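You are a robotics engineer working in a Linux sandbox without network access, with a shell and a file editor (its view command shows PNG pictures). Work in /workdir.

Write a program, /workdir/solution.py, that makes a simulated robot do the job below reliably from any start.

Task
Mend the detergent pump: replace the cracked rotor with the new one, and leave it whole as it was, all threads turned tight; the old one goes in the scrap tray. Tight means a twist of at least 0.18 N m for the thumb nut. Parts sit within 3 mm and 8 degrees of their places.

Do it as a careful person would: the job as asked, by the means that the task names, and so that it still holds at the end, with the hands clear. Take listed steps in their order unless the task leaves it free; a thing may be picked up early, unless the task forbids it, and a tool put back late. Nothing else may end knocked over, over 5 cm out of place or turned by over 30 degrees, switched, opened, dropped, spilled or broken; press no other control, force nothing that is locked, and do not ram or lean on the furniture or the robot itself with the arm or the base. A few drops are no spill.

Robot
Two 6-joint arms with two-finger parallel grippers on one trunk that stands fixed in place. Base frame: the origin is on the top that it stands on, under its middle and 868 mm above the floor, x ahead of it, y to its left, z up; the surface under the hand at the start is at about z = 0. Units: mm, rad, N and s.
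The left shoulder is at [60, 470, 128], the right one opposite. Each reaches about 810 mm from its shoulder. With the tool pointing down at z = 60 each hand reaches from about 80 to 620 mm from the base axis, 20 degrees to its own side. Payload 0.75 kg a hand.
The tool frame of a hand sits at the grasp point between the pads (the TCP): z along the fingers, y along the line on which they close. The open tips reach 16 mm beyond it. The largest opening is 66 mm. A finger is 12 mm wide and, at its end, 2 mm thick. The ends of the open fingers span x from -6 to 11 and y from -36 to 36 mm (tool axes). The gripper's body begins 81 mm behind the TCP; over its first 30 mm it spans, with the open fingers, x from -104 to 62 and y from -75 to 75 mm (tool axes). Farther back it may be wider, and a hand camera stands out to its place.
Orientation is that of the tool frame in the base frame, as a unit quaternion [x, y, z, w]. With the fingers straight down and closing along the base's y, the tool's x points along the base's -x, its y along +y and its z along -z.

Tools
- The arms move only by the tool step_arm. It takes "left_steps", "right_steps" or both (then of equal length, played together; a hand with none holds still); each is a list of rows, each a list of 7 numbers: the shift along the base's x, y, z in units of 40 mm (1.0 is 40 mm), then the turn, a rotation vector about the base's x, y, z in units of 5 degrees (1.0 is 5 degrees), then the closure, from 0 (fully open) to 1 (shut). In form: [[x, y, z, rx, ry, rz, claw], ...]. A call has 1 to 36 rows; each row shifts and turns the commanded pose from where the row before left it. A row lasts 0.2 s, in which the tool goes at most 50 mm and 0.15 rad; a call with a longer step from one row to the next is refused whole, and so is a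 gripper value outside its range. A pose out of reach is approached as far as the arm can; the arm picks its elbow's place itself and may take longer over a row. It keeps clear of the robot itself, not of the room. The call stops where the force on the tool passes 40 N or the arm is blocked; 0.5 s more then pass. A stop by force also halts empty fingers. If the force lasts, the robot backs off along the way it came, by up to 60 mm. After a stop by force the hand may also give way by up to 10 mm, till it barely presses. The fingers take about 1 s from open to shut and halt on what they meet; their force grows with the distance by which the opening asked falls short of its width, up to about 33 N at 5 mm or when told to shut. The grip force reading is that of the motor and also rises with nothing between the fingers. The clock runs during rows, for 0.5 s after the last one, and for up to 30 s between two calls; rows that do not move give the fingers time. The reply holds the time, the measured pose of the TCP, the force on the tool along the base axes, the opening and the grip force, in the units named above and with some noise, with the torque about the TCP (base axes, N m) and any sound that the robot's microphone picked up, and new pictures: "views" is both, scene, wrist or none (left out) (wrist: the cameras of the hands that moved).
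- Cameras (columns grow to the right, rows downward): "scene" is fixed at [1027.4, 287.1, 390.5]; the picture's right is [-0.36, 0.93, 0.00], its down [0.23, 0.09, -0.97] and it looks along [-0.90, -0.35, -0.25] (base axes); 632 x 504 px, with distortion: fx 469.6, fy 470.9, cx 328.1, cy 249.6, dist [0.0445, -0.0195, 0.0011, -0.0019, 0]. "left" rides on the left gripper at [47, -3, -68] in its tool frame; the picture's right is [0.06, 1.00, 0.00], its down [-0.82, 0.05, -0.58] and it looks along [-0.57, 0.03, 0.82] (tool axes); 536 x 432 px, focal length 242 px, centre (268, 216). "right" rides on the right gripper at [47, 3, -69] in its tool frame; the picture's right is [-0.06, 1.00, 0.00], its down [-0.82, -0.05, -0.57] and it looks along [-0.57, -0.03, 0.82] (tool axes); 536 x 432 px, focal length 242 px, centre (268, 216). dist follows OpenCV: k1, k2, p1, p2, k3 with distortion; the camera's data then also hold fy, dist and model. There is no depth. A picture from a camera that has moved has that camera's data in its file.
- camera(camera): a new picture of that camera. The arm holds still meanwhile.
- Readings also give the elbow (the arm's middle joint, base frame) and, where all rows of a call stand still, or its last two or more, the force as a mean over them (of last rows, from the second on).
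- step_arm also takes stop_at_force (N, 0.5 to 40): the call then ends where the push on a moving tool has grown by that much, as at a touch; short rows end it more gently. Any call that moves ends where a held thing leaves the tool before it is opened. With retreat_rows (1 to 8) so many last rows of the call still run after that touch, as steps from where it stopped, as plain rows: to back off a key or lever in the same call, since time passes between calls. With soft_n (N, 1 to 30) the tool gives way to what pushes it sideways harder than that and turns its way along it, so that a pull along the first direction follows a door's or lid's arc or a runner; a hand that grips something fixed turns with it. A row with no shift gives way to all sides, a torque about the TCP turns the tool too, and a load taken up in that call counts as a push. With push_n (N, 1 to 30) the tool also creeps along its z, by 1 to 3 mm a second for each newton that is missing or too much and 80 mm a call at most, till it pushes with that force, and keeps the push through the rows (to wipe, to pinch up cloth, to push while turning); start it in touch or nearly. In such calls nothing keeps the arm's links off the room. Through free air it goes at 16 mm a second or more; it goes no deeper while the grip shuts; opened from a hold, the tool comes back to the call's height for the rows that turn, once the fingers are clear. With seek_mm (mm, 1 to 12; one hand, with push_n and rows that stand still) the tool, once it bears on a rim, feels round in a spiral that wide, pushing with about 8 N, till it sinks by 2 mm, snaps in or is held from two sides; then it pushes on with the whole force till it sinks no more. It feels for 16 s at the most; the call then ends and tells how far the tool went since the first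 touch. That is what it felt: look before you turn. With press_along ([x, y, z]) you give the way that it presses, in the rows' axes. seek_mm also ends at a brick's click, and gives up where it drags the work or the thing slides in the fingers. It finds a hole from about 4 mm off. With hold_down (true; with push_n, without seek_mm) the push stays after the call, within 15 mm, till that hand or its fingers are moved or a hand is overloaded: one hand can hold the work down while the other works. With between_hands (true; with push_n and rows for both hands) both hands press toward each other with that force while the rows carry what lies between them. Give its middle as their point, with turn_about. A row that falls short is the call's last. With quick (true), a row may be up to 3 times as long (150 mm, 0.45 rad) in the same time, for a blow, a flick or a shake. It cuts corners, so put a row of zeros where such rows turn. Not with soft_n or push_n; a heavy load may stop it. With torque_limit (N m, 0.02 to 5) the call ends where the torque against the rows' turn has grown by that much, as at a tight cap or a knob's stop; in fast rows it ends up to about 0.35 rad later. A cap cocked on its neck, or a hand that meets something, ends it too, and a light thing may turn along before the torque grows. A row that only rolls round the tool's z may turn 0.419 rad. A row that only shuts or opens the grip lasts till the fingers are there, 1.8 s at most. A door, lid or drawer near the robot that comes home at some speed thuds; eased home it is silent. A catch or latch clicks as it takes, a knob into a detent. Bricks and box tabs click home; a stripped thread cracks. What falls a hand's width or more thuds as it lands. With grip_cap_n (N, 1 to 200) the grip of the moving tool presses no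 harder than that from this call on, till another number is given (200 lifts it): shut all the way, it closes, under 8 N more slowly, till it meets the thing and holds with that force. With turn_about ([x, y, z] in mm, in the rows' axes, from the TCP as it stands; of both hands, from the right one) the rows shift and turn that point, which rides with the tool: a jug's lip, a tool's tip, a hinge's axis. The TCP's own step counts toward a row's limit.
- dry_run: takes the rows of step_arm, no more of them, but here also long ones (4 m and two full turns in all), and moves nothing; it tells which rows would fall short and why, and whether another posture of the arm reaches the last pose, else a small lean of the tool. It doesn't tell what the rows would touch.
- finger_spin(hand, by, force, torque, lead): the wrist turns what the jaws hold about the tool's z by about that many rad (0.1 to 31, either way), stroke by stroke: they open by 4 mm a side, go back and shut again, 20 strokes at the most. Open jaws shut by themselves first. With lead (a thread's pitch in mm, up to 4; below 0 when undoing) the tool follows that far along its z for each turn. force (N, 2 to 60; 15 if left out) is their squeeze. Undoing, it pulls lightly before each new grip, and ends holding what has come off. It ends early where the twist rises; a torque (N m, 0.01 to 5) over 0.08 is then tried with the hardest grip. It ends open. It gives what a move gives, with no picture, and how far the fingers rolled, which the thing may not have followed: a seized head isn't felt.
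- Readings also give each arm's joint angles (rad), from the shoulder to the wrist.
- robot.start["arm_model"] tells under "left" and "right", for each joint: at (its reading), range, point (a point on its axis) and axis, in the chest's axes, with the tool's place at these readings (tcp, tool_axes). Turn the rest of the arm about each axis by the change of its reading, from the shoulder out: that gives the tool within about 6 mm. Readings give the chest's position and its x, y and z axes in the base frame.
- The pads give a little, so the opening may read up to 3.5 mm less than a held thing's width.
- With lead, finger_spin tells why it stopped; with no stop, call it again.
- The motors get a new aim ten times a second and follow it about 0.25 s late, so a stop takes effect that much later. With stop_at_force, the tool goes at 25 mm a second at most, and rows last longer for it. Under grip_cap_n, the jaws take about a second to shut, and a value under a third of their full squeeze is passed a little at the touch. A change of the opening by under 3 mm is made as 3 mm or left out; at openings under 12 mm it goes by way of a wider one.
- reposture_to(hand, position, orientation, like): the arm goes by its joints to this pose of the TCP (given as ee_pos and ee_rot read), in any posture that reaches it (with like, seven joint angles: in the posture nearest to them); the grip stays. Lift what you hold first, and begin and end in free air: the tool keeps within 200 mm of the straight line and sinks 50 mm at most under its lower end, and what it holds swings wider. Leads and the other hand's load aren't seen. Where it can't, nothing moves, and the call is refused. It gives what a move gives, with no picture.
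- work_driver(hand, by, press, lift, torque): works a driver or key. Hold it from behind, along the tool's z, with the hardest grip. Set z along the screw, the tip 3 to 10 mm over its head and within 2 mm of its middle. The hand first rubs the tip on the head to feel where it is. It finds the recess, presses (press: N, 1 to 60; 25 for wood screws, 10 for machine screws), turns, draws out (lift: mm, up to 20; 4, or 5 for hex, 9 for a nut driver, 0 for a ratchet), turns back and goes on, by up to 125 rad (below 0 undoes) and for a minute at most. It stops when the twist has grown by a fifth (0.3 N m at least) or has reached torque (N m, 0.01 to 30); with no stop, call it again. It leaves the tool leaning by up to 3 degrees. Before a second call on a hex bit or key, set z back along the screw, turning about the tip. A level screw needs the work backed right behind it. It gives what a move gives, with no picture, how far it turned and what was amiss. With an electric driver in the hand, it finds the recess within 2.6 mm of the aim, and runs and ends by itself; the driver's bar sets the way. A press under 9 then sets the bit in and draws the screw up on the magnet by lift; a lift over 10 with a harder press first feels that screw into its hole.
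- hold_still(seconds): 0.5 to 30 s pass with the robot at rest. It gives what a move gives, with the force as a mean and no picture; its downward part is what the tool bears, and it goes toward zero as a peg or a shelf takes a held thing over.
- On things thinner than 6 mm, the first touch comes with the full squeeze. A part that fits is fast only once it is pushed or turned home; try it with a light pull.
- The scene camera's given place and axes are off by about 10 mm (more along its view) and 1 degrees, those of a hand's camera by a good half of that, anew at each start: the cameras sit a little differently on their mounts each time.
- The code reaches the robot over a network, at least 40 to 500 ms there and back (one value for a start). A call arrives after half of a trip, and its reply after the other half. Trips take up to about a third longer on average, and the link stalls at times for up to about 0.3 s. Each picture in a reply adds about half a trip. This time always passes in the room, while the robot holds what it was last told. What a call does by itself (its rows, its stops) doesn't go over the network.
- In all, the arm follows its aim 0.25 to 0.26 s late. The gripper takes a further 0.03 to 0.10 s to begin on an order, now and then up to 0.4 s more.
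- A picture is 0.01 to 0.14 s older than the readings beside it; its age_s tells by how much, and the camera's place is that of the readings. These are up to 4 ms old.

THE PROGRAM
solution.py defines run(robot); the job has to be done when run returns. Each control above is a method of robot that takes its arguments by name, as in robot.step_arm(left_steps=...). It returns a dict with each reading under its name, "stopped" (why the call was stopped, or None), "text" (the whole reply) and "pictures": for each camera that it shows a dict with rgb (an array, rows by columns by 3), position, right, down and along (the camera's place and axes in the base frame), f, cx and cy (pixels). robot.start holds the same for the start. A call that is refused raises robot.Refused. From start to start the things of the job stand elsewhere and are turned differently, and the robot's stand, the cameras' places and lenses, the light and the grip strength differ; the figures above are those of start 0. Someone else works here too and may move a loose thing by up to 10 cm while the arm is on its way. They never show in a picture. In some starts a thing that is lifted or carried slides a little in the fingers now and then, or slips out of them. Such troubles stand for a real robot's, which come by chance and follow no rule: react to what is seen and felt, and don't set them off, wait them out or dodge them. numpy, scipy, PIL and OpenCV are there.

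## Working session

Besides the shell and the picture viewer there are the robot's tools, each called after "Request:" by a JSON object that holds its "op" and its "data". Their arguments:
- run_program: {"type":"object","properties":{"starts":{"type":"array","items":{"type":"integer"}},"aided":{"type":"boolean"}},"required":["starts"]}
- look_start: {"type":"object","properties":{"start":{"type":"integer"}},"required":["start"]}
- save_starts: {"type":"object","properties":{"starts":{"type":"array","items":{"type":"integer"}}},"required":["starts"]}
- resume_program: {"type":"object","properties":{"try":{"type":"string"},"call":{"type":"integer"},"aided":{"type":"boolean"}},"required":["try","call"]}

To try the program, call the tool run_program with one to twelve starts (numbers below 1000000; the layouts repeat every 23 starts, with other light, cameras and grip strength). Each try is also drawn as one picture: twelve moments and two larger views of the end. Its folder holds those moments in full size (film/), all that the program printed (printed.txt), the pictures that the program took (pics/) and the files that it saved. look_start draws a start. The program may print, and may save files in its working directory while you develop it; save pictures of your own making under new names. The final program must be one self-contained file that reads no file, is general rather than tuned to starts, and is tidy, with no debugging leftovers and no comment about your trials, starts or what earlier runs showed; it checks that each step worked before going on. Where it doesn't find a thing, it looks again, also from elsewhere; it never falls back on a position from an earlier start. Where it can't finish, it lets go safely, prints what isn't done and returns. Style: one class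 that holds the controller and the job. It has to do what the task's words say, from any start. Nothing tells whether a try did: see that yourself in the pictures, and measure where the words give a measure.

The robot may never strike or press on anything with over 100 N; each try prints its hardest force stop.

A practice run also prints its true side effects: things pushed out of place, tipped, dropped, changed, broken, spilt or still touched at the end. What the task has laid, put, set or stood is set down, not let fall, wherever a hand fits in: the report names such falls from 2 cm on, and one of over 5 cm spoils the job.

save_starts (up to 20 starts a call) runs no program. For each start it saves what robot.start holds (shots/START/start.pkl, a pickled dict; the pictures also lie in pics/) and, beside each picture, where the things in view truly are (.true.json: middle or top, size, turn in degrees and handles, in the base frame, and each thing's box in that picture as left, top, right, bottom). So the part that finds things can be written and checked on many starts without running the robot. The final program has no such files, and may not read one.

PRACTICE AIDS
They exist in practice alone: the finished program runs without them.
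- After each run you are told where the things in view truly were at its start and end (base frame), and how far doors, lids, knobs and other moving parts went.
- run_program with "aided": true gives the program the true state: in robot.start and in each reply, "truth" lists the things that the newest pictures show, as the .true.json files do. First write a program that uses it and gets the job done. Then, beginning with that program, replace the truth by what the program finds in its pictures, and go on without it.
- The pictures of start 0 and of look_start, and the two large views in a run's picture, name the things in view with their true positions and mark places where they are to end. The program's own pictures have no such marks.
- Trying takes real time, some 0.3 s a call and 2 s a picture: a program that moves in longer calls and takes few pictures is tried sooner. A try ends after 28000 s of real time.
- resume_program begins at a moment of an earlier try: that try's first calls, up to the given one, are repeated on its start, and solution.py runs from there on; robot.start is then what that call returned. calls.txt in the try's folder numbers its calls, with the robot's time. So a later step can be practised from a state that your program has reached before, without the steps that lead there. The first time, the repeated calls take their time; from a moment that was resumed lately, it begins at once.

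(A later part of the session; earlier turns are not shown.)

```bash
            room = min(self.room_for(self.held, target, boxes), 15)
            return room if room < 0 else room + 7 - abs(self.joints_for(target)[5] - self.joints[5])

        boxes = self.obstacles()
        return max((place @ pose(turn=(0, 0, turn)) for turn in turns), key=merit)

    def set_down(self, place):
        name = self.held
        place = self.suited(place, (0, np.pi) if name == 'cover' else np.arange(0, 2 * np.pi - 0.1, np.pi / 6))
        self.travel(raised(place @ inverse(self.hold), 35))
        self.look()
        self.move(raised(place @ inverse(self.hold), 9), tolerance=2.5, pace=10)
        self.look()
        if self.touch(raised(place @ inverse(self.hold), -1), depth=0.5) > 6:
            raise RuntimeError(f'something lies under the {name}')
        self.touch(self.hand())
        self.loose[name] = place
        self.release()
        self.rise(40)

    def line_up(self, place, height):
        """Brings the held thing exactly over a place on the pump."""
        self.travel(raised(place @ inverse(self.hold), height + 22))
        self.look()
        for _ in range(4):
            self.move(raised(place @ inverse(self.hold), height), tolerance=0.8, pace=8, tries=4)
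            self.look()
            miss = gap(self.hand() @ self.hold, raised(place, height))
            self.note('  lined up', miss[:3], np.degrees(miss[3:]))  #D
            if np.linalg.norm(miss * (1, 1, 0.2, 20, 20, 20)) < 1:
                break

    def insert(self, place, height, slack):
        """Lowers the held thing from a height onto its seat, feeling for the fit where it catches."""
        target = place @ inverse(self.hold)
        left = height
        while left > slack:
            step = max(left - 5, -0.5)
            now = step + self.touch(raised(target, step), depth=1)
            for depth, size in ((5, 1.5), (7, 3)):
                if now > max(left - 3, slack):
                    now += self.wiggle(raised(target, now), depth, size)
            if now > left - 1 and now > slack:
                raise RuntimeError(f'the {self.held} does not go home')
            left = now
        self.touch(raised(target, left), depth=4)
        self.touch(self.hand())

    # ------------------------------------------------------------ the thumb nuts

    def nut_seat(self, nut, height=0):
        return self.pump(STUDS[nut], NUT_SEAT + height)

    def over_nut(self, nut, height, roll):
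        """The hand's pose for a nut that stands at a height over its seat, with the last joint at roll."""
        return self.rolled(self.nut_seat(nut, height) @ inverse(nominal_hold(nut)), roll)

    def approach_nut(self, nut, roll):
        self.set_fingers(NUT['opening'])
        self.travel(self.over_nut(nut, 28, roll), tolerance=3)
        self.look()

    def measure_nut(self, nut):
        """Looks how far the nut on a stud stands above its seat."""
        place, good, share = self.measure(self.look(), nut, self.nut_seat(nut, self.nuts_on[nut]),
                                          spread(0.4, 0.4, 3, 0.003, 0.003, 1e-3), (8, 5, 3, 2))
        if good < 20 or share < 0.55:
            raise RuntimeError(f'the {nut} is not on its stud')
        self.nuts_on[nut] = place[2, 3] - NUT_SEAT

    def grip_nut(self, nut, roll, force):
        self.move(self.over_nut(nut, self.nuts_on[nut], roll), tolerance=3.5)
        self.measure_nut(nut)
        hold = nominal_hold(nut)
        self.grip(nut, self.over_nut(nut, self.nuts_on[nut], roll) @ hold, hold, force, tolerance=1.6)
        self.note('  nut', nut, 'height', self.nuts_on[nut], self.hold[:3, 3])  #D

    def turn_nut(self, angle, depth=0.0, pace=0.41, **options):
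        """Turns the held nut along its thread, pressing it by depth; tells whether it went all the way."""
        before = self.joints[5]
        axis = self.forward(self.rest + self.pressing(depth))[0] @ self.hold
        pace = min(pace, 1.7 / (np.linalg.norm(self.hold[:2, 3]) + 0.1), 0.045 / (np.linalg.norm(self.hold[:2, 2]) + 0.01))
        through = self.follow([axis @ pose((0, 0, PITCH * part / (2 * np.pi)), (0, 0, part)) @ inverse(self.hold)
                               for part in np.linspace(0, angle, int(abs(angle) / pace) + 2)], **options)
        if through:
            self.rest = self.command - self.pressing(depth)
        self.nuts_on[self.held] += PITCH * (self.joints[5] - before) / (2 * np.pi)
        self.note('  turned', self.joints[5] - before, 'of', angle, 'T', self.reading['left_ft_torque'], 'F', self.reading['left_contact_force'], 'w', self.reading['left_width'], self.show(self.hand()))  #D
        return through

    def nut_is_free(self):
        """Tries the held nut with a light pull."""
        rest, height = self.rest, self.hand()[2, 3]
        self.drive(rest + self.pressing(-11), pace=5)
        self.drive(self.command)
        self.note('  pull: rise', self.hand()[2, 3] - height, 'F', self.reading['left_contact_force'])  #D
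        if self.hand()[2, 3] > height + 2.5 or self.reading['left_contact_force'][2] > -4:
            self.rest = self.command
            del self.nuts_on[self.held]
            return True
        self.drive(rest, pace=5)
        return False

    def remove_nut(self, nut):
        if nut not in self.nuts_on:
            return
        spot = self.free_spot(nut)
        self.approach_nut(nut, -ROLL_RANGE)
        for _ in range(14):
            self.grip_nut(nut, -ROLL_RANGE, 25)
            self.turn_nut(2 * ROLL_RANGE)
            if self.nuts_on[nut] > 4.5 and self.nut_is_free():
                break
            self.release()
        else:
            raise RuntimeError(f'the {nut} does not come off')
        self.rise(8)
        self.look()
        self.set_down(spot)

    def start_nut(self, nut):
        """Sets a nut on its stud and turns it till its thread has taken."""
        self.take(nut)
        self.hold = self.hold @ pose(turn=(0, 0, -heading(inverse(nominal_hold(nut)) @ self.hold)))
        for _ in range(3):
            place = self.over_nut(nut, 6.5, ROLL_RANGE) @ nominal_hold(nut)
            self.line_up(place, 6)
            self.insert(place, 6, slack=1.1)
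            self.nuts_on[nut] = (self.hand() @ self.hold)[2, 3] - NUT_SEAT
            self.turn_nut(-2 * ROLL_RANGE, depth=5, torque_limit=0.25)
            if not self.nut_is_free():
                self.release()
                return
        raise RuntimeError(f'the {nut} does not take the thread')

    def fit_nut(self, nut):
        if nut in self.nuts_on:
            self.approach_nut(nut, ROLL_RANGE)
        else:
            self.start_nut(nut)
        for _ in range(12):
            self.grip_nut(nut, ROLL_RANGE, 25)
            if not self.turn_nut(-2 * ROLL_RANGE, 3, 0.2 if self.nuts_on[nut] < 1.8 else 0.41, torque_limit=0.2):
                break
            self.release()
        self.release()  #D
        self.grip_nut(nut, 0, 200)  #D
        for k in range(6 if nut == 'first nut' else 16):  #D
            self.turn_nut(-0.05)  #D
            if k % 2:  #D
                self.look()  #D
                self.note('   yaw', self.joints[5], self.reading['left_ft_torque'][2], [t['yaw'] for t in self.reading.get('truth') or [] if t['name'] == 'thumb nut'])  #D
        self.release()
        self.measure_nut(nut)
        self.note('final nut height', self.nuts_on[nut])  #D
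        self.rise(30)

    # ------------------------------------------------------------ the cover and the rotors

    def lift_off(self, name, place, height):
        """Takes a part straight up off the pump."""
        hold = min((nominal_hold(name, turn) for turn in (0, np.pi)),
                   key=lambda hold: abs(self.joints_for(place @ inverse(hold))[5]))
        self.set_fingers(THINGS[name]['opening'])
        self.travel(raised(place @ inverse(hold), 50))
        self.look()
        self.move(raised(place @ inverse(hold), 22), tolerance=1.5)
        self.look()
        self.grip(name, place, hold)
        for step in (6, 13, height):
            self.touch(raised(place @ inverse(hold), step), pace=5)

    def remove_cover(self):
        if not self.has_cover:
            return
        spot = self.free_spot('cover')
        self.lift_off('cover', self.pump(z=COVER_SEAT), 26)
        self.has_cover = False
        self.look()
        self.set_down(spot)

    def scrap_rotor(self):
        if self.rotor:
            self.lift_off('old rotor', self.pump(z=ROTOR_SEAT), 22)
            self.rotor = None
            self.look()
        else:
            self.pick_up('old rotor')
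        self.set_down(self.locate('tray') @ pose((0, 0, TRAY_FLOOR)))

    def fit_rotor(self):
        self.take('new rotor')
        place = self.suited(self.pump(z=ROTOR_SEAT), (0, np.pi))
        self.line_up(place, 16)
        self.insert(place, 16, slack=2.5)
        self.release()
        self.rotor = 'new rotor'
        self.rise(25)
        self.measure(self.look(), 'new rotor', place, spread(1, 1, 3, .02, .02, .1))  #D

    def fit_cover(self):
        self.take('cover')
        place = self.suited(self.pump(z=COVER_SEAT), (0, np.pi))
        self.line_up(place, 22)
        self.insert(place, 22, slack=2.5)
        self.release()
        self.has_cover = True
        self.rise(25)
        self.measure(self.look(), 'cover', place, spread(1, 1, 3, .02, .02, .1))  #D

    # ------------------------------------------------------------ the job

    def clear_hand(self):
        """Lifts the hand clear; sets down what it still holds, and finds what it has lost."""
        lost = None
        if self.held in self.nuts_on:
            self.release()
        elif self.held and not self.holds():
            lost = self.held
            self.loose[lost] = pose((*self.hand()[:2, 3], 0), (0, 0, heading(self.hand() @ self.hold)))
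            self.release()
        elif not self.held and self.claw == 1:
            self.set_fingers(min(self.reading['left_width'] + 14, FULL_OPENING))
        self.rise(CRUISE + 30 - self.hand()[2, 3])
        if lost:
            self.search(lost)
        if self.held:
            self.set_down(self.free_spot(self.held))

    def attempt(self, step, *arguments):
        """Runs a step till it works; returns None then, else why it failed the last time."""
        reason = None
        for _ in range(TRIES):
            try:
                if reason:
                    self.clear_hand()
                self.snap()  #D
                self.note('STEP', step.__name__, *arguments)  #D
                step(*arguments)
                return None
            except (RuntimeError, self.robot.Refused) as error:
                reason = str(error)
                self.note('FAILED', step.__name__, reason)  #D
                print(f"{len(self.log)} {self.reading['t']:.0f}s {step.__name__}: {reason[:60]}")  #D
        return reason

    def work(self, first=0):  #D
    def work(self):  #R
        steps = [('find the parts', self.survey),
                 ('take off the first nut', self.remove_nut, 'first nut'),
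                 ('take off the second nut', self.remove_nut, 'second nut'),
                 ('take off the cover', self.remove_cover),
                 ('put the cracked rotor in the tray', self.scrap_rotor),
                 ('fit the new rotor', self.fit_rotor),
                 ('fit the cover', self.fit_cover),
                 ('tighten the first nut', self.fit_nut, 'first nut'),
                 ('tighten the second nut', self.fit_nut, 'second nut')]
        for index, (_, *step) in enumerate(steps):
            if index < first: continue  #D
            self.step_index = index  #D
            reason = self.attempt(*step)
            if reason:
                print(f"Not done: {'; '.join(words for words, *_ in steps[index:])} ({reason}).")
                return
        self.travel(self.viewpoint(self.pump(), 220))
        self.look()  #D


def run(robot):
    import pickle, base64  #D
    RESUME = None  #D
    if RESUME:  #D
        job = PumpRepair.__new__(PumpRepair)  #D
        job.__dict__.update(pickle.loads(base64.b64decode(RESUME)), robot=robot, reading=robot.start, log=[], snaps={})  #D
    else:  #D
        job = PumpRepair(robot)  #D
    try:  #D
        job.work(getattr(job, 'step_index', 0))  #D
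    except Exception:  #D
        import traceback; job.note(traceback.format_exc()); print(traceback.format_exc().strip().split('\n')[-1])  #D
    pickle.dump(dict(log=job.log, snaps=job.snaps, start={k: v for k, v in robot.start.items() if k != 'pictures'}, mount=job.given_mount, gains=job.gains), open('log.pkl', 'wb'))  #D
    PumpRepair(robot).work()  #R
EOF
sed -i 's/room = min(self.room_for(name, target, boxes), 4 \* raised(target, 0)\[2, 3\] + 100)/room = self.room_for(name, target, boxes)/' job.py
cat > build.py <<'EOF'
"""build.py [final] | build.py resume RUN CALL [code-file]"""
import sys,re,pickle,base64
final=len(sys.argv)>1 and sys.argv[1]=='final'
out=[]
for l in (open('/workdir/dev/vis.py').read()+open('/workdir/dev/job.py').read()).split('\n'):
    if l.endswith('#D'):
        if not final: out.append(l)
    elif l.endswith('#R'):
        if final: out.append(l[:-2].rstrip())
    else: out.append(l)
s='\n'.join(out)
if final:
    s=re.sub(r'\n\n\n(    [#d])',r'\n\n\1',s)
else: open('/workdir/dev/sol.py','w').write(s)
if len(sys.argv)>1 and sys.argv[1]=='resume':
    snap=pickle.load(open(f'/workdir/runs/{sys.argv[2]}/log.pkl','rb'))['snaps'][int(sys.argv[3])]
    s=s.replace("RESUME = None","RESUME = "+repr(base64.b64encode(pickle.dumps(snap))))
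    if len(sys.argv)>4:
        code=''.join('        '+l+'\n' for l in open(sys.argv[4]).read().split('\n'))
        s=s.replace("        job.work(getattr(job, 'step_index', 0))  #D\n",code)
open('/workdir/solution.py','w').write(s)
EOF
python3 - <<'EOF'
s=open('/workdir/dev/rep.py').read()
s=s.replace("e=s.log[n-1]; j=PumpRepair(s); j.note","e=s.log[n-1]; j=s.fresh(); j.note")
s=s.replace("    def looks(s)","""    def fresh(s):
        if 'snaps' not in s.d: return PumpRepair(s)
        import copy
        j=PumpRepair.__new__(PumpRepair); j.__dict__.update(copy.deepcopy(s.d['snaps'][min(s.d['snaps'])]),robot=s,log=[],snaps={}); return j
    def looks(s)""")
s=s.replace("s.start['pictures']={'left':s.pic(0)}","s.start['pictures']={'left':s.pic(0)} if 'arm_model' in s.start else {}")
s=s.replace("glob.glob(s.path+'/pics/*_left.json'))[1+s.looks().index(n)]","glob.glob(s.path+'/pics/*_left.json'))[s.looks().index(n)-len(s.looks())]")
open('/workdir/dev/rep.py','w').write(s)
EOF
python3 build.py; cat > t3.py <<'EOF'
from rep import *
class Fake:
    Refused=ValueError
    def __init__(s,st): s.start=pickle.load(open(f'/workdir/shots/{st}/start.pkl','rb'))
j=PumpRepair(Fake(4)); j.state[PUMP]=270,220,0; j.note=lambda *a:None
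import time
for name in ('new rotor','first nut','cover'):
  for r in (300,570,600,650,700,730):
    place=j.shoulder@pose(turn=(0,0,-1.0))@pose((r,0,0),(0,0,1.3)); t=time.time()
    if r==300: place=pose((99,55,0),(0,0,-.94))
    h,room=j.best_hold(name,place); T=place@inverse(h)
    pts=carried(T,hand_points(THINGS[name]['opening']))
    print(name,r,round(room,1),'tool z',T[:3,2],'low',pts[:32,2].min().round(1),pts[32:,2].min().round(1),'yaw',np.degrees(heading(T)).round(),round(time.time()-t,2))
EOF
python3 t3.py
```

```text
new rotor 300 8.4 tool z [-0. -0. -1.] low 15.0 89.0 yaw 6.0 0.04
new rotor 570 114.8 tool z [ 0.  0. -1.] low 15.0 89.0 yaw -163.0 0.05
new rotor 600 110.1 tool z [ 0.29 -0.07 -0.96] low 14.2 69.8 yaw -13.0 0.19
new rotor 650 142.8 tool z [ 0.51 -0.12 -0.85] low 13.7 50.2 yaw -13.0 0.3
new rotor 700 -inf tool z [-0. -0. -1.] low 15.0 89.0 yaw 17.0 0.32
new rotor 730 -inf tool z [-0. -0. -1.] low 15.0 89.0 yaw 17.0 0.32
first nut 300 5.1 tool z [-0. -0. -1.] low 4.0 78.0 yaw 6.0 0.04
first nut 570 60.9 tool z [-0. -0. -1.] low 4.0 78.0 yaw 77.0 0.04
first nut 600 107.0 tool z [ 0.29 -0.07 -0.96] low 3.2 58.8 yaw -13.0 0.19
first nut 650 137.2 tool z [ 0.51 -0.12 -0.85] low 2.7 39.2 yaw -13.0 0.33
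first nut 700 -inf tool z [-0. -0. -1.] low 4.0 78.0 yaw 17.0 0.41
first nut 730 -inf tool z [-0. -0. -1.] low 4.0 78.0 yaw 17.0 0.33
cover 300 5.6 tool z [-0. -0. -1.] low 1.5 75.5 yaw 36.0 0.01
cover 570 124.3 tool z [-0.  0. -1.] low 1.5 75.5 yaw -73.0 0.01
cover 600 126.2 tool z [ 0.09 -0.28 -0.96] low 0.7 56.3 yaw -73.0 0.03
cover 650 152.3 tool z [ 0.15 -0.5  -0.85] low 0.2 36.7 yaw -73.0 0.05
cover 700 -inf tool z [-0.  0. -1.] low 1.5 75.5 yaw -73.0 0.05
cover 730 -inf tool z [-0.  0. -1.] low 1.5 75.5 yaw -73.0 0.06
```

```bash
cd /workdir && wc -l dev/vis.py dev/job.py dev/build.py && cat dev/job.py
```

```text
  313 dev/vis.py
  905 dev/job.py
   21 dev/build.py
 1239 total


# ---------------------------------------------------------------- the arm and the job

JOINTS = [0, 1, 3, 4, 5, 6]                                     # the places of the six joints in a reading
DEAD_BAND = np.array([6.5, 8.5, 7.5, 3.5, 3.5, 6]) / 1000       # rad by which friction holds each joint back
STIFFNESS = np.array([5, 5, 5, 1, 1, 1])                        # of the joints, relative
ROLL_RANGE = 2.85                                               # rad to either side for the last joint
FULL_OPENING = 66
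CRUISE = 105                                                    # mm: nothing on or near the pump is as high
PITCH = 1.0                                                     # mm, of the studs' thread
TRIES = 4
LOOKOUTS = ((250, -45), (440, -60), (330, -85), (420, -25), (250, -5), (160, -65), (460, -85))   # mm, degrees
SURVEY_VIEWS = ((0, 0, 35, 190), (0, -10, 90, 200), (0, -10, -90, 200), (2, 10, 0, 160), (-2, 10, 0, 160))

# What the filter holds: the error of the hand's readings (a part that varies with the pose, and a constant one),
# the error of the camera's mount, and the pump's place.
LOCAL, CONSTANT, MOUNT, PUMP = slice(0, 6), slice(6, 12), slice(12, 18), slice(18, 21)
LOCAL_SIGMA = np.array([0.9, 0.9, 0.9, 0.003, 0.003, 0.003])


def spread(*sigmas):
    return np.diag(np.square(np.array(sigmas, float)))


def hand_error(state):
    return state[LOCAL] + state[CONSTANT]


def apart(frame, other):
    """The distance between two frames, seen from above."""
    return np.linalg.norm(frame[:2, 3] - other[:2, 3])


def hand_points(opening):
    """Points on the fingers, the camera and the gripper's body, in the tool frame."""
    fingers = [(x + slope * back, side * (opening / 2 + 2 + 0.47 * min(back, 50)), 16 - back)
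               for back in range(0, 90, 12) for side in (-1, 1) for x, slope in ((9, 0.19), (-2, -0.365))]
    camera = [(x, y, -58) for x in (35, 60) for y in (-15, 15)]
    body = [(x, y, -81) for x in np.linspace(-104, 62, 7) for y in np.linspace(-75, 75, 7)]
    return np.array(fingers + camera + body, float)


def footprint(name, margin=0):
    """A grid over a thing's foot, in its own frame."""
    reach_x, reach_y = np.array(THINGS[name]['size'][:2]) / 2 + margin
    return np.array([(x, y, 0) for x in np.linspace(-reach_x, reach_x, 9) for y in np.linspace(-reach_y, reach_y, 13)])


def clearance(points, boxes):
    """The least distance from the points to boxes, each a frame at its foot and a size."""
    least = np.inf
    for frame, size in boxes:
        local = carried(inverse(frame), points) - (0, 0, size[2] / 2)
        beyond = np.abs(local) - np.array(size) / 2
        least = min(least, (np.linalg.norm(np.maximum(beyond, 0), axis=1) + np.minimum(beyond.max(1), 0)).min())
    return least


def nominal_hold(name, turn=0.0, lean=0.0):
    """A thing's frame in the tool's; without a turn the fingers close across the cover and along a rotor."""
    pads = pose((2.5, 0, 11))
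    leaning = pose((0, 0, 3 * abs(lean))) @ pads @ pose(turn=(0, lean, 0)) @ inverse(pads)
    return leaning @ hand_at(THINGS[name]['base'], 0) @ pose(turn=(0, 0, turn + (np.pi / 2 if name == 'cover' else 0)))


class PumpRepair:
    """Changes the pump's rotor with the left arm and its camera. A step that fails raises RuntimeError."""

    def __init__(self, robot):
        self.robot = robot
        self.reading = robot.start
        model = robot.start['arm_model']['left']
        chest = np.array(robot.start['chest position'])
        self.model_angles = np.array(model['at'])[JOINTS]
        self.pivots = np.array(model['point'])[JOINTS] + chest
        self.axes = np.array(model['axis'])[JOINTS]
        self.axes /= np.linalg.norm(self.axes, axis=1, keepdims=True)
        self.ranges = np.array(model['range'])[JOINTS]
        self.model_tool = pose(model['tcp'] + chest, Rotation.from_matrix(np.transpose(model['tool_axes'])).as_rotvec())
        self.shoulder = pose((*self.pivots[0, :2], 0))
        self.joints = np.array(robot.start['left_joint angles'])[JOINTS]
        read = self.read_pose()
        self.joints = self.solve(read)
        self.command = self.solve(hand_at(read[:3, 3], heading(read)))
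        self.lag = self.command - self.joints       # the command less the place where a joint rests, mid-band
        self.rest = self.command.copy()             # the command that holds the present goal
        self.claw = 0.0

        picture = robot.start['pictures']['left']
        axes = np.c_[picture['right'], picture['down'], picture['along']]
        self.given_mount = inverse(read) @ pose(picture['position'], Rotation.from_matrix(axes).as_rotvec())
        self.gains = None
        self.last_look = read
        self.forget()

        self.rotor, self.has_cover = 'old rotor', True
        self.nuts_on = {nut: 0.0 for nut in STUDS}  # how far each nut on the pump stands above its seat
        self.loose = {}                             # where each thing that lies about was last seen
        self.held = self.hold = None                # the thing in the hand, and its frame in the tool's
        self.log, self.snaps = [], {}  #D

    def note(self, *words):  #D
        fmt = lambda w: np.array2string(np.asarray(w, float), precision=2, suppress_small=True, max_line_width=300) if isinstance(w, (np.ndarray, float, np.floating)) else str(w).replace('np.float64', '')  #D
        with open('notes.txt', 'a') as f:  #D
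            f.write(f"{len(self.log):4d} {self.reading['t']:6.1f} " + ' '.join(fmt(w) for w in words) + '\n')  #D
    def show(self, frame):  #D
        local = inverse(self.pump()) @ frame  #D
        up = local[:3, 2] * np.sign(local[2, 2] + 1e-9)  #D
        return np.r_[local[:3, 3], np.degrees([-up[1], up[0], heading(local)])]  #D
    def snap(self):  #D
        import copy  #D
        self.snaps.setdefault(len(self.log), copy.deepcopy({k: v for k, v in self.__dict__.items() if k not in ('robot', 'reading', 'log', 'snaps')}))  #D

    # ------------------------------------------------------------ kinematics

    def read_pose(self):
        return pose(self.reading['left_ee_pos'], Rotation.from_quat(self.reading['left_ee_rot']).as_rotvec())

    def forward(self, joints):
        """The tool's frame at these joint angles, and the Jacobian."""
        frame, axes, pivots = np.eye(4), [], []
        for axis, pivot, angle in zip(self.axes, self.pivots, joints - self.model_angles):
            axes.append(frame[:3, :3] @ axis)
            pivots.append(carried(frame, pivot))
            frame = frame @ pose(pivot, axis * angle) @ pose(-pivot)
        frame = frame @ self.model_tool
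        return frame, np.c_[np.cross(axes, frame[:3, 3] - np.array(pivots)), axes].T

    def solve(self, target):
        """The joint angles at which the tool is read at the target."""
        joints = self.joints.copy()
        for _ in range(30):
            frame, jacobian = self.forward(joints)
            twist = (inverse(frame) @ target)[:2, 0]
            if abs(np.arctan2(twist[1], twist[0])) > 0.5:
                joints[5] += np.arctan2(twist[1], twist[0]) * np.sign(jacobian[3:, 5] @ frame[:3, 2])
                continue
            step = np.linalg.lstsq(jacobian, gap(target, frame), rcond=None)[0]
            joints += step / max(1, np.abs(step).max() / 0.3)
            if np.abs(step).max() < 1e-4:
                joints[5] = wrapped(joints[5])
                return joints
        raise RuntimeError('a place is out of reach')

    def hand(self):
        """Where the hand truly is."""
        return nudged(self.read_pose(), hand_error(self.state))

    def mount(self):
        return nudged(self.given_mount, self.state[MOUNT])

    def pump(self, y=0, z=0):
        """The pump's frame, or one that lies so far along it and above the table."""
        x_pump, y_pump, yaw = self.state[PUMP]
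        return pose((x_pump, y_pump, 0), (0, 0, yaw)) @ pose((0, y, z))

    def joints_for(self, target):
        return self.solve(nudged(target, -hand_error(self.state)))

    def bearing(self, frame):
        """The direction in which a frame lies from the shoulder."""
        away = frame[:2, 3] - self.shoulder[:2, 3]
        return np.arctan2(away[1], away[0])

    def outward(self, frame, distance):
        direction = self.bearing(frame)
        return pose((distance * np.cos(direction), distance * np.sin(direction), 0)) @ frame

    def reaches(self, target, roll_range=np.inf):
        """Whether the arm gets to the target with some reach and turn to spare."""
        try:
            joints = self.joints_for(self.outward(target, 15))
        except RuntimeError:
            return False
        inside = (joints > self.ranges[:, 0] + 0.1) & (joints < self.ranges[:, 1] - 0.1)
        return bool(inside[:5].all() and abs(joints[5]) < roll_range)

    def within_reach(self, target):
        """The target, or if that is too far off, the nearest pose on the way back to the shoulder."""
        for distance in range(0, int(apart(target, self.shoulder)) - 400, 15):
            if self.reaches(self.outward(target, -distance)):
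                return self.outward(target, -distance)
        return self.outward(target, min(0, 400 - apart(target, self.shoulder)))

    def rolled(self, target, roll):
        """The target, turned about the tool's z till the last joint stands at roll."""
        return target @ pose(turn=(0, 0, self.joints_for(target)[5] - roll))

    def pressing(self, depth):
        """The change of the command that presses straight down, as a sinking by depth mm would."""
        lever = self.forward(self.joints)[1][2]
        return -depth * lever / STIFFNESS / (lever @ (lever / STIFFNESS))

    # ------------------------------------------------------------ motion

    def play(self, rows, **options):
        """Runs rows of shifts (mm) and turns (rad); a stop other than one asked for by torque is a failure."""
        rows = [[float(value) for value in (*row[:3] / 40, *np.degrees(row[3:]) / 5, self.claw)] for row in rows]
        for first in range(0, len(rows), 36):
            self.snap()  #D
            self.reading = self.robot.step_arm(left_steps=rows[first:first + 36], **options)
            entry = {k: v for k, v in self.reading.items() if k not in ('pictures', 'text', 'truth')}  #D
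            entry.update(extra=[l for l in self.reading['text'].split('\n') if not l.startswith(('t:', 'left', 'right_', 'chest', 'stops so far'))], rows=len(rows), options=options, truth=self.reading.get('truth'))  #D
            self.log.append(entry)  #D
            if entry['extra'] or entry['stopped']: self.note('   !!', entry['extra'])  #D
            self.joints = self.solve(self.read_pose())
            if self.reading['stopped']:
                self.command = self.rest = self.joints + self.lag
                if 'torque_limit' not in options:
                    raise RuntimeError('the arm was stopped: ' + self.reading['stopped'])
                return False
        return True

    def drive(self, command, pace=30, **options):
        """Takes the commanded pose to that of these joint angles: a large roll first, then a straight line."""
        start, roll = self.forward(self.command)[0], command[5] - self.command[5]
        spins = int(np.ceil(abs(roll) / 0.41)) if abs(roll) > 0.3 else 0
        rows = [np.r_[0, 0, 0, -start[:3, 2] * roll / spins] for _ in range(spins)]
        way = gap(self.forward(command)[0], start @ pose(turn=(0, 0, -roll if spins else 0)))
        count = int(np.ceil(max(np.linalg.norm(way[:3]) / pace, np.linalg.norm(way[3:]) / 0.14, 1)))
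        self.play(rows + [way / count] * count, **options)
        self.command = command

    def follow(self, frames, **options):
        """Takes the commanded pose through these frames, one to a row; tells whether it got to their end."""
        frames = [self.forward(self.command)[0]] + frames
        if not self.play([gap(after, before) for before, after in zip(frames, frames[1:])], **options):
            return False
        self.command = self.rest = self.solve(frames[-1])
        return True

    def move(self, target, tolerance=8.0, pace=30, tries=6):
        """Brings the hand to the target, making up for the joints' friction and learning how they sag."""
        goal = self.joints_for(target)
        for _ in range(tries):
            need = goal - self.joints
            way = np.sign(need) * (np.abs(need) > 0.0008)
            self.rest = goal + self.lag
            self.drive(self.rest + way * DEAD_BAND, pace)
            miss = gap(self.hand(), target)
            distance = np.linalg.norm(miss[:3])
            self.note('      move', self.show(target), 'miss', miss[:3], np.degrees(miss[3:]), 'lag', self.lag * 1000, 'F', self.reading['left_contact_force'])  #D
            if distance > 3 and miss[:3] @ self.reading['left_contact_force'] > 15 * distance:
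                self.rest = self.joints + self.lag
                raise RuntimeError('the hand met something')
            self.lag += 0.6 * np.abs(way) * np.clip(goal - self.joints, -0.015, 0.015)
            if np.linalg.norm(miss * (1, 1, 0.5, 30, 30, 15)) < tolerance:
                break
        self.rest = goal + self.lag
        if distance > tolerance + 12:
            raise RuntimeError('the hand did not get to its place')

    def touch(self, target, depth=0.0, pace=4):
        """Goes to the target where something may be in the way, and presses on; returns the height left over."""
        goal = self.joints_for(target)
        need = goal - self.joints
        self.rest = goal + self.lag + self.pressing(depth)
        self.drive(self.rest + np.clip(need / 0.004, -1, 1) * DEAD_BAND, pace)
        miss = gap(self.hand(), target)
        self.note('    touch', self.show(target), depth, 'miss', miss[:3], np.degrees(miss[3:]), 'F', self.reading['left_contact_force'])  #D
        return miss[2]

    def wiggle(self, target, depth, size):
        """Presses toward the target while circling sideways, out to size mm and back; returns the height left."""
        goal = self.joints_for(target) + self.lag + self.pressing(depth)
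        sideways = np.linalg.inv(self.forward(goal)[1])[:, :2]
        path = []
        for step, radius in enumerate(np.interp(np.arange(19), (0, 5, 11, 18), (0.3, 1, 1, 0))):
            change = sideways @ (np.cos(1.2 * step), np.sin(1.2 * step))
            path.append(goal + radius * (change * size + np.clip(change / 0.002, -1, 1) * DEAD_BAND))
        self.follow([self.forward(joints)[0] for joints in path])
        miss = gap(self.hand(), target)
        self.note('    wiggle', depth, size, 'miss', miss[:3], np.degrees(miss[3:]), 'F', self.reading['left_contact_force'])  #D
        return miss[2]

    def set_fingers(self, opening, force=200):
        claw = 1 - opening / FULL_OPENING
        if claw != self.claw or not opening:
            self.claw = claw
< truncated lines 286-580 >
...s)
                toward = (self.pump()[:3, 3] - place[:3, 3]) @ -target[:3, 0]
                askew = abs(np.sin(turn)) if 'rotor' in name else 0
                options.append((min(room, 15) - 6 * askew - 10 * lean + np.tanh(toward / 100), room, hold))
            _, room, hold = max(options, key=lambda option: option[0])
            if room > 5:
                break
        return hold, room

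    def grip(self, name, place, hold, force=200, tolerance=1.2):
        """Comes down over a thing whose place is known, and closes the fingers on it."""
        self.move(place @ inverse(hold), tolerance, pace=8)
        self.set_fingers(0, force)
        if abs(self.reading['left_width'] - THINGS[name]['width']) > 3:
            raise RuntimeError(f'the fingers missed the {name}')
        self.held, self.hold = name, inverse(self.hand()) @ place
        self.hold[1, 3] = 0

    def release(self):
        name, self.held = self.held, None
        self.set_fingers(THINGS[name]['opening'])

    def pick_up(self, name):
        """Takes a thing from the table, looking again on the way down in case it has been moved."""
        hold, room = self.best_hold(name, self.locate(name))
        self.note('pick', name, self.show(self.loose[name]), 'room', room)  #D
        if room < 2:
            raise RuntimeError(f'the hand has no room at the {name}')
        self.set_fingers(THINGS[name]['opening'])
        for height in (45, THINGS[name]['size'][2] - THINGS[name]['base'][2] + 24):
            self.travel(self.within_reach(raised(self.loose[name] @ inverse(hold), height)), tolerance=2.5)
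            if not self.remeasure(self.look(), name):
                raise RuntimeError(f'the {name} has been moved')
        self.grip(name, self.loose[name], hold)
        del self.loose[name]
        self.rise(20)
        self.look()

    def take(self, name):
        """Picks a thing up so that it hangs straight under the hand, if need be by way of a better place."""
        self.pick_up(name)
        if self.hold[2, 2] > -np.cos(0.2):
            self.set_down(self.free_spot(name))
            self.pick_up(name)

    def suited(self, place, turns):
        """The place for the held thing, turned by the one of turns that suits the hand best."""
        def merit(place):
            target = place @ inverse(self.hold)
            room = min(self.room_for(self.held, target, boxes), 15)
            return room if room < 0 else room + 7 - abs(self.joints_for(target)[5] - self.joints[5])

        boxes = self.obstacles()
        return max((place @ pose(turn=(0, 0, turn)) for turn in turns), key=merit)

    def set_down(self, place):
        name = self.held
        place = self.suited(place, (0, np.pi) if name == 'cover' else np.arange(0, 2 * np.pi - 0.1, np.pi / 6))
        self.travel(raised(place @ inverse(self.hold), 35))
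        self.look()
        self.move(raised(place @ inverse(self.hold), 9), tolerance=2.5, pace=10)
        self.look()
        if self.touch(raised(place @ inverse(self.hold), -1), depth=0.5) > 6:
            raise RuntimeError(f'something lies under the {name}')
        self.touch(self.hand())
        self.loose[name] = place
        self.release()
        self.rise(40)

    def line_up(self, place, height):
        """Brings the held thing exactly over a place on the pump."""
        self.travel(raised(place @ inverse(self.hold), height + 22))
        self.look()
        for _ in range(4):
            self.move(raised(place @ inverse(self.hold), height), tolerance=0.8, pace=8, tries=4)
            self.look()
            miss = gap(self.hand() @ self.hold, raised(place, height))
            self.note('  lined up', miss[:3], np.degrees(miss[3:]))  #D
            if np.linalg.norm(miss * (1, 1, 0.2, 20, 20, 20)) < 1:
                break

    def insert(self, place, height, slack):
        """Lowers the held thing from a height onto its seat, feeling for the fit where it catches."""
        target = place @ inverse(self.hold)
        left = height
        while left > slack:
            step = max(left - 5, -0.5)
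            now = step + self.touch(raised(target, step), depth=1)
            for depth, size in ((5, 1.5), (7, 3)):
                if now > max(left - 3, slack):
                    now += self.wiggle(raised(target, now), depth, size)
            if now > left - 1 and now > slack:
                raise RuntimeError(f'the {self.held} does not go home')
            left = now
        self.touch(raised(target, left), depth=4)
        self.touch(self.hand())

    # ------------------------------------------------------------ the thumb nuts

    def nut_seat(self, nut, height=0):
        return self.pump(STUDS[nut], NUT_SEAT + height)

    def over_nut(self, nut, height, roll):
        """The hand's pose for a nut that stands at a height over its seat, with the last joint at roll."""
        return self.rolled(self.nut_seat(nut, height) @ inverse(nominal_hold(nut)), roll)

    def approach_nut(self, nut, roll):
        self.set_fingers(NUT['opening'])
        self.travel(self.over_nut(nut, 28, roll), tolerance=3)
        self.look()

    def measure_nut(self, nut):
        """Looks how far the nut on a stud stands above its seat."""
        place, good, share = self.measure(self.look(), nut, self.nut_seat(nut, self.nuts_on[nut]),
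                                          spread(0.4, 0.4, 3, 0.003, 0.003, 1e-3), (8, 5, 3, 2))
        if good < 20 or share < 0.55:
            raise RuntimeError(f'the {nut} is not on its stud')
        self.nuts_on[nut] = place[2, 3] - NUT_SEAT

    def grip_nut(self, nut, roll, force):
        self.move(self.over_nut(nut, self.nuts_on[nut], roll), tolerance=3.5)
        self.measure_nut(nut)
        hold = nominal_hold(nut)
        self.grip(nut, self.over_nut(nut, self.nuts_on[nut], roll) @ hold, hold, force, tolerance=1.6)
        self.note('  nut', nut, 'height', self.nuts_on[nut], self.hold[:3, 3])  #D

    def turn_nut(self, angle, depth=0.0, pace=0.41, **options):
        """Turns the held nut along its thread, pressing it by depth; tells whether it went all the way."""
        before = self.joints[5]
        axis = self.forward(self.rest + self.pressing(depth))[0] @ self.hold
        pace = min(pace, 1.7 / (np.linalg.norm(self.hold[:2, 3]) + 0.1), 0.045 / (np.linalg.norm(self.hold[:2, 2]) + 0.01))
        through = self.follow([axis @ pose((0, 0, PITCH * part / (2 * np.pi)), (0, 0, part)) @ inverse(self.hold)
                               for part in np.linspace(0, angle, int(abs(angle) / pace) + 2)], **options)
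        if through:
            self.rest = self.command - self.pressing(depth)
        self.nuts_on[self.held] += PITCH * (self.joints[5] - before) / (2 * np.pi)
        self.note('  turned', self.joints[5] - before, 'of', angle, 'T', self.reading['left_ft_torque'], 'F', self.reading['left_contact_force'], 'w', self.reading['left_width'], self.show(self.hand()))  #D
        return through

    def nut_is_free(self):
        """Tries the held nut with a light pull."""
        rest, height = self.rest, self.hand()[2, 3]
        self.drive(rest + self.pressing(-11), pace=5)
        self.drive(self.command)
        self.note('  pull: rise', self.hand()[2, 3] - height, 'F', self.reading['left_contact_force'])  #D
        if self.hand()[2, 3] > height + 2.5 or self.reading['left_contact_force'][2] > -4:
            self.rest = self.command
            del self.nuts_on[self.held]
            return True
        self.drive(rest, pace=5)
        return False

    def remove_nut(self, nut):
        if nut not in self.nuts_on:
            return
        spot = self.free_spot(nut)
        self.approach_nut(nut, -ROLL_RANGE)
        for _ in range(14):
            self.grip_nut(nut, -ROLL_RANGE, 25)
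            self.turn_nut(2 * ROLL_RANGE)
            if self.nuts_on[nut] > 4.5 and self.nut_is_free():
                break
            self.release()
        else:
            raise RuntimeError(f'the {nut} does not come off')
        self.rise(8)
        self.look()
        self.set_down(spot)

    def start_nut(self, nut):
        """Sets a nut on its stud and turns it till its thread has taken."""
        self.take(nut)
        self.hold = self.hold @ pose(turn=(0, 0, -heading(inverse(nominal_hold(nut)) @ self.hold)))
        for _ in range(3):
            place = self.over_nut(nut, 6.5, ROLL_RANGE) @ nominal_hold(nut)
            self.line_up(place, 6)
            self.insert(place, 6, slack=1.1)
            self.nuts_on[nut] = (self.hand() @ self.hold)[2, 3] - NUT_SEAT
            self.turn_nut(-2 * ROLL_RANGE, depth=5, torque_limit=0.25)
            if not self.nut_is_free():
                self.release()
                return
        raise RuntimeError(f'the {nut} does not take the thread')

    def fit_nut(self, nut):
        if nut in self.nuts_on:
            self.approach_nut(nut, ROLL_RANGE)
        else:
            self.start_nut(nut)
        for _ in range(12):
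            self.grip_nut(nut, ROLL_RANGE, 25)
            if not self.turn_nut(-2 * ROLL_RANGE, 3, 0.2 if self.nuts_on[nut] < 1.8 else 0.41, torque_limit=0.2):
                break
            self.release()
        self.release()  #D
        self.grip_nut(nut, 0, 200)  #D
        for k in range(6 if nut == 'first nut' else 16):  #D
            self.turn_nut(-0.05)  #D
            if k % 2:  #D
                self.look()  #D
                self.note('   yaw', self.joints[5], self.reading['left_ft_torque'][2], [t['yaw'] for t in self.reading.get('truth') or [] if t['name'] == 'thumb nut'])  #D
        self.release()
        self.measure_nut(nut)
        self.note('final nut height', self.nuts_on[nut])  #D
        self.rise(30)

    # ------------------------------------------------------------ the cover and the rotors

    def lift_off(self, name, place, height):
        """Takes a part straight up off the pump."""
        hold = min((nominal_hold(name, turn) for turn in (0, np.pi)),
                   key=lambda hold: abs(self.joints_for(place @ inverse(hold))[5]))
        self.set_fingers(THINGS[name]['opening'])
        self.travel(raised(place @ inverse(hold), 50))
        self.look()
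        self.move(raised(place @ inverse(hold), 22), tolerance=1.5)
        self.look()
        self.grip(name, place, hold)
        for step in (6, 13, height):
            self.touch(raised(place @ inverse(hold), step), pace=5)

    def remove_cover(self):
        if not self.has_cover:
            return
        spot = self.free_spot('cover')
        self.lift_off('cover', self.pump(z=COVER_SEAT), 26)
        self.has_cover = False
        self.look()
        self.set_down(spot)

    def scrap_rotor(self):
        if self.rotor:
            self.lift_off('old rotor', self.pump(z=ROTOR_SEAT), 22)
            self.rotor = None
            self.look()
        else:
            self.pick_up('old rotor')
        self.set_down(self.locate('tray') @ pose((0, 0, TRAY_FLOOR)))

    def fit_rotor(self):
        self.take('new rotor')
        place = self.suited(self.pump(z=ROTOR_SEAT), (0, np.pi))
        self.line_up(place, 16)
        self.insert(place, 16, slack=2.5)
        self.release()
        self.rotor = 'new rotor'
        self.rise(25)
        self.measure(self.look(), 'new rotor', place, spread(1, 1, 3, .02, .02, .1))  #D

    def fit_cover(self):
        self.take('cover')
        place = self.suited(self.pump(z=COVER_SEAT), (0, np.pi))
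        self.line_up(place, 22)
        self.insert(place, 22, slack=2.5)
        self.release()
        self.has_cover = True
        self.rise(25)
        self.measure(self.look(), 'cover', place, spread(1, 1, 3, .02, .02, .1))  #D

    # ------------------------------------------------------------ the job

    def clear_hand(self):
        """Lifts the hand clear; sets down what it still holds, and finds what it has lost."""
        lost = None
        if self.held in self.nuts_on:
            self.release()
        elif self.held and not self.holds():
            lost = self.held
            self.loose[lost] = pose((*self.hand()[:2, 3], 0), (0, 0, heading(self.hand() @ self.hold)))
            self.release()
        elif not self.held and self.claw == 1:
            self.set_fingers(min(self.reading['left_width'] + 14, FULL_OPENING))
        self.rise(CRUISE + 30 - self.hand()[2, 3])
        if lost:
            self.search(lost)
        if self.held:
            self.set_down(self.free_spot(self.held))

    def attempt(self, step, *arguments):
        """Runs a step till it works; returns None then, else why it failed the last time."""
        reason = None
        for _ in range(TRIES):
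            try:
                if reason:
                    self.clear_hand()
                self.snap()  #D
                self.note('STEP', step.__name__, *arguments)  #D
                step(*arguments)
                return None
            except (RuntimeError, self.robot.Refused) as error:
                reason = str(error)
                self.note('FAILED', step.__name__, reason)  #D
                print(f"{len(self.log)} {self.reading['t']:.0f}s {step.__name__}: {reason[:60]}")  #D
        return reason

    def work(self, first=0):  #D
    def work(self):  #R
        steps = [('find the parts', self.survey),
                 ('take off the first nut', self.remove_nut, 'first nut'),
                 ('take off the second nut', self.remove_nut, 'second nut'),
                 ('take off the cover', self.remove_cover),
                 ('put the cracked rotor in the tray', self.scrap_rotor),
                 ('fit the new rotor', self.fit_rotor),
                 ('fit the cover', self.fit_cover),
                 ('tighten the first nut', self.fit_nut, 'first nut'),
                 ('tighten the second nut', self.fit_nut, 'second nut')]
        for index, (_, *step) in enumerate(steps):
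            if index < first: continue  #D
            self.step_index = index  #D
            reason = self.attempt(*step)
            if reason:
                print(f"Not done: {'; '.join(words for words, *_ in steps[index:])} ({reason}).")
                return
        self.travel(self.viewpoint(self.pump(), 220))
        self.look()  #D


def run(robot):
    import pickle, base64  #D
    RESUME = None  #D
    if RESUME:  #D
        job = PumpRepair.__new__(PumpRepair)  #D
        job.__dict__.update(pickle.loads(base64.b64decode(RESUME)), robot=robot, reading=robot.start, log=[], snaps={})  #D
    else:  #D
        job = PumpRepair(robot)  #D
    try:  #D
        job.work(getattr(job, 'step_index', 0))  #D
    except Exception:  #D
        import traceback; job.note(traceback.format_exc()); print(traceback.format_exc().strip().split('\n')[-1])  #D
    pickle.dump(dict(log=job.log, snaps=job.snaps, start={k: v for k, v in robot.start.items() if k != 'pictures'}, mount=job.given_mount, gains=job.gains), open('log.pkl', 'wb'))  #D
    PumpRepair(robot).work()  #R
```

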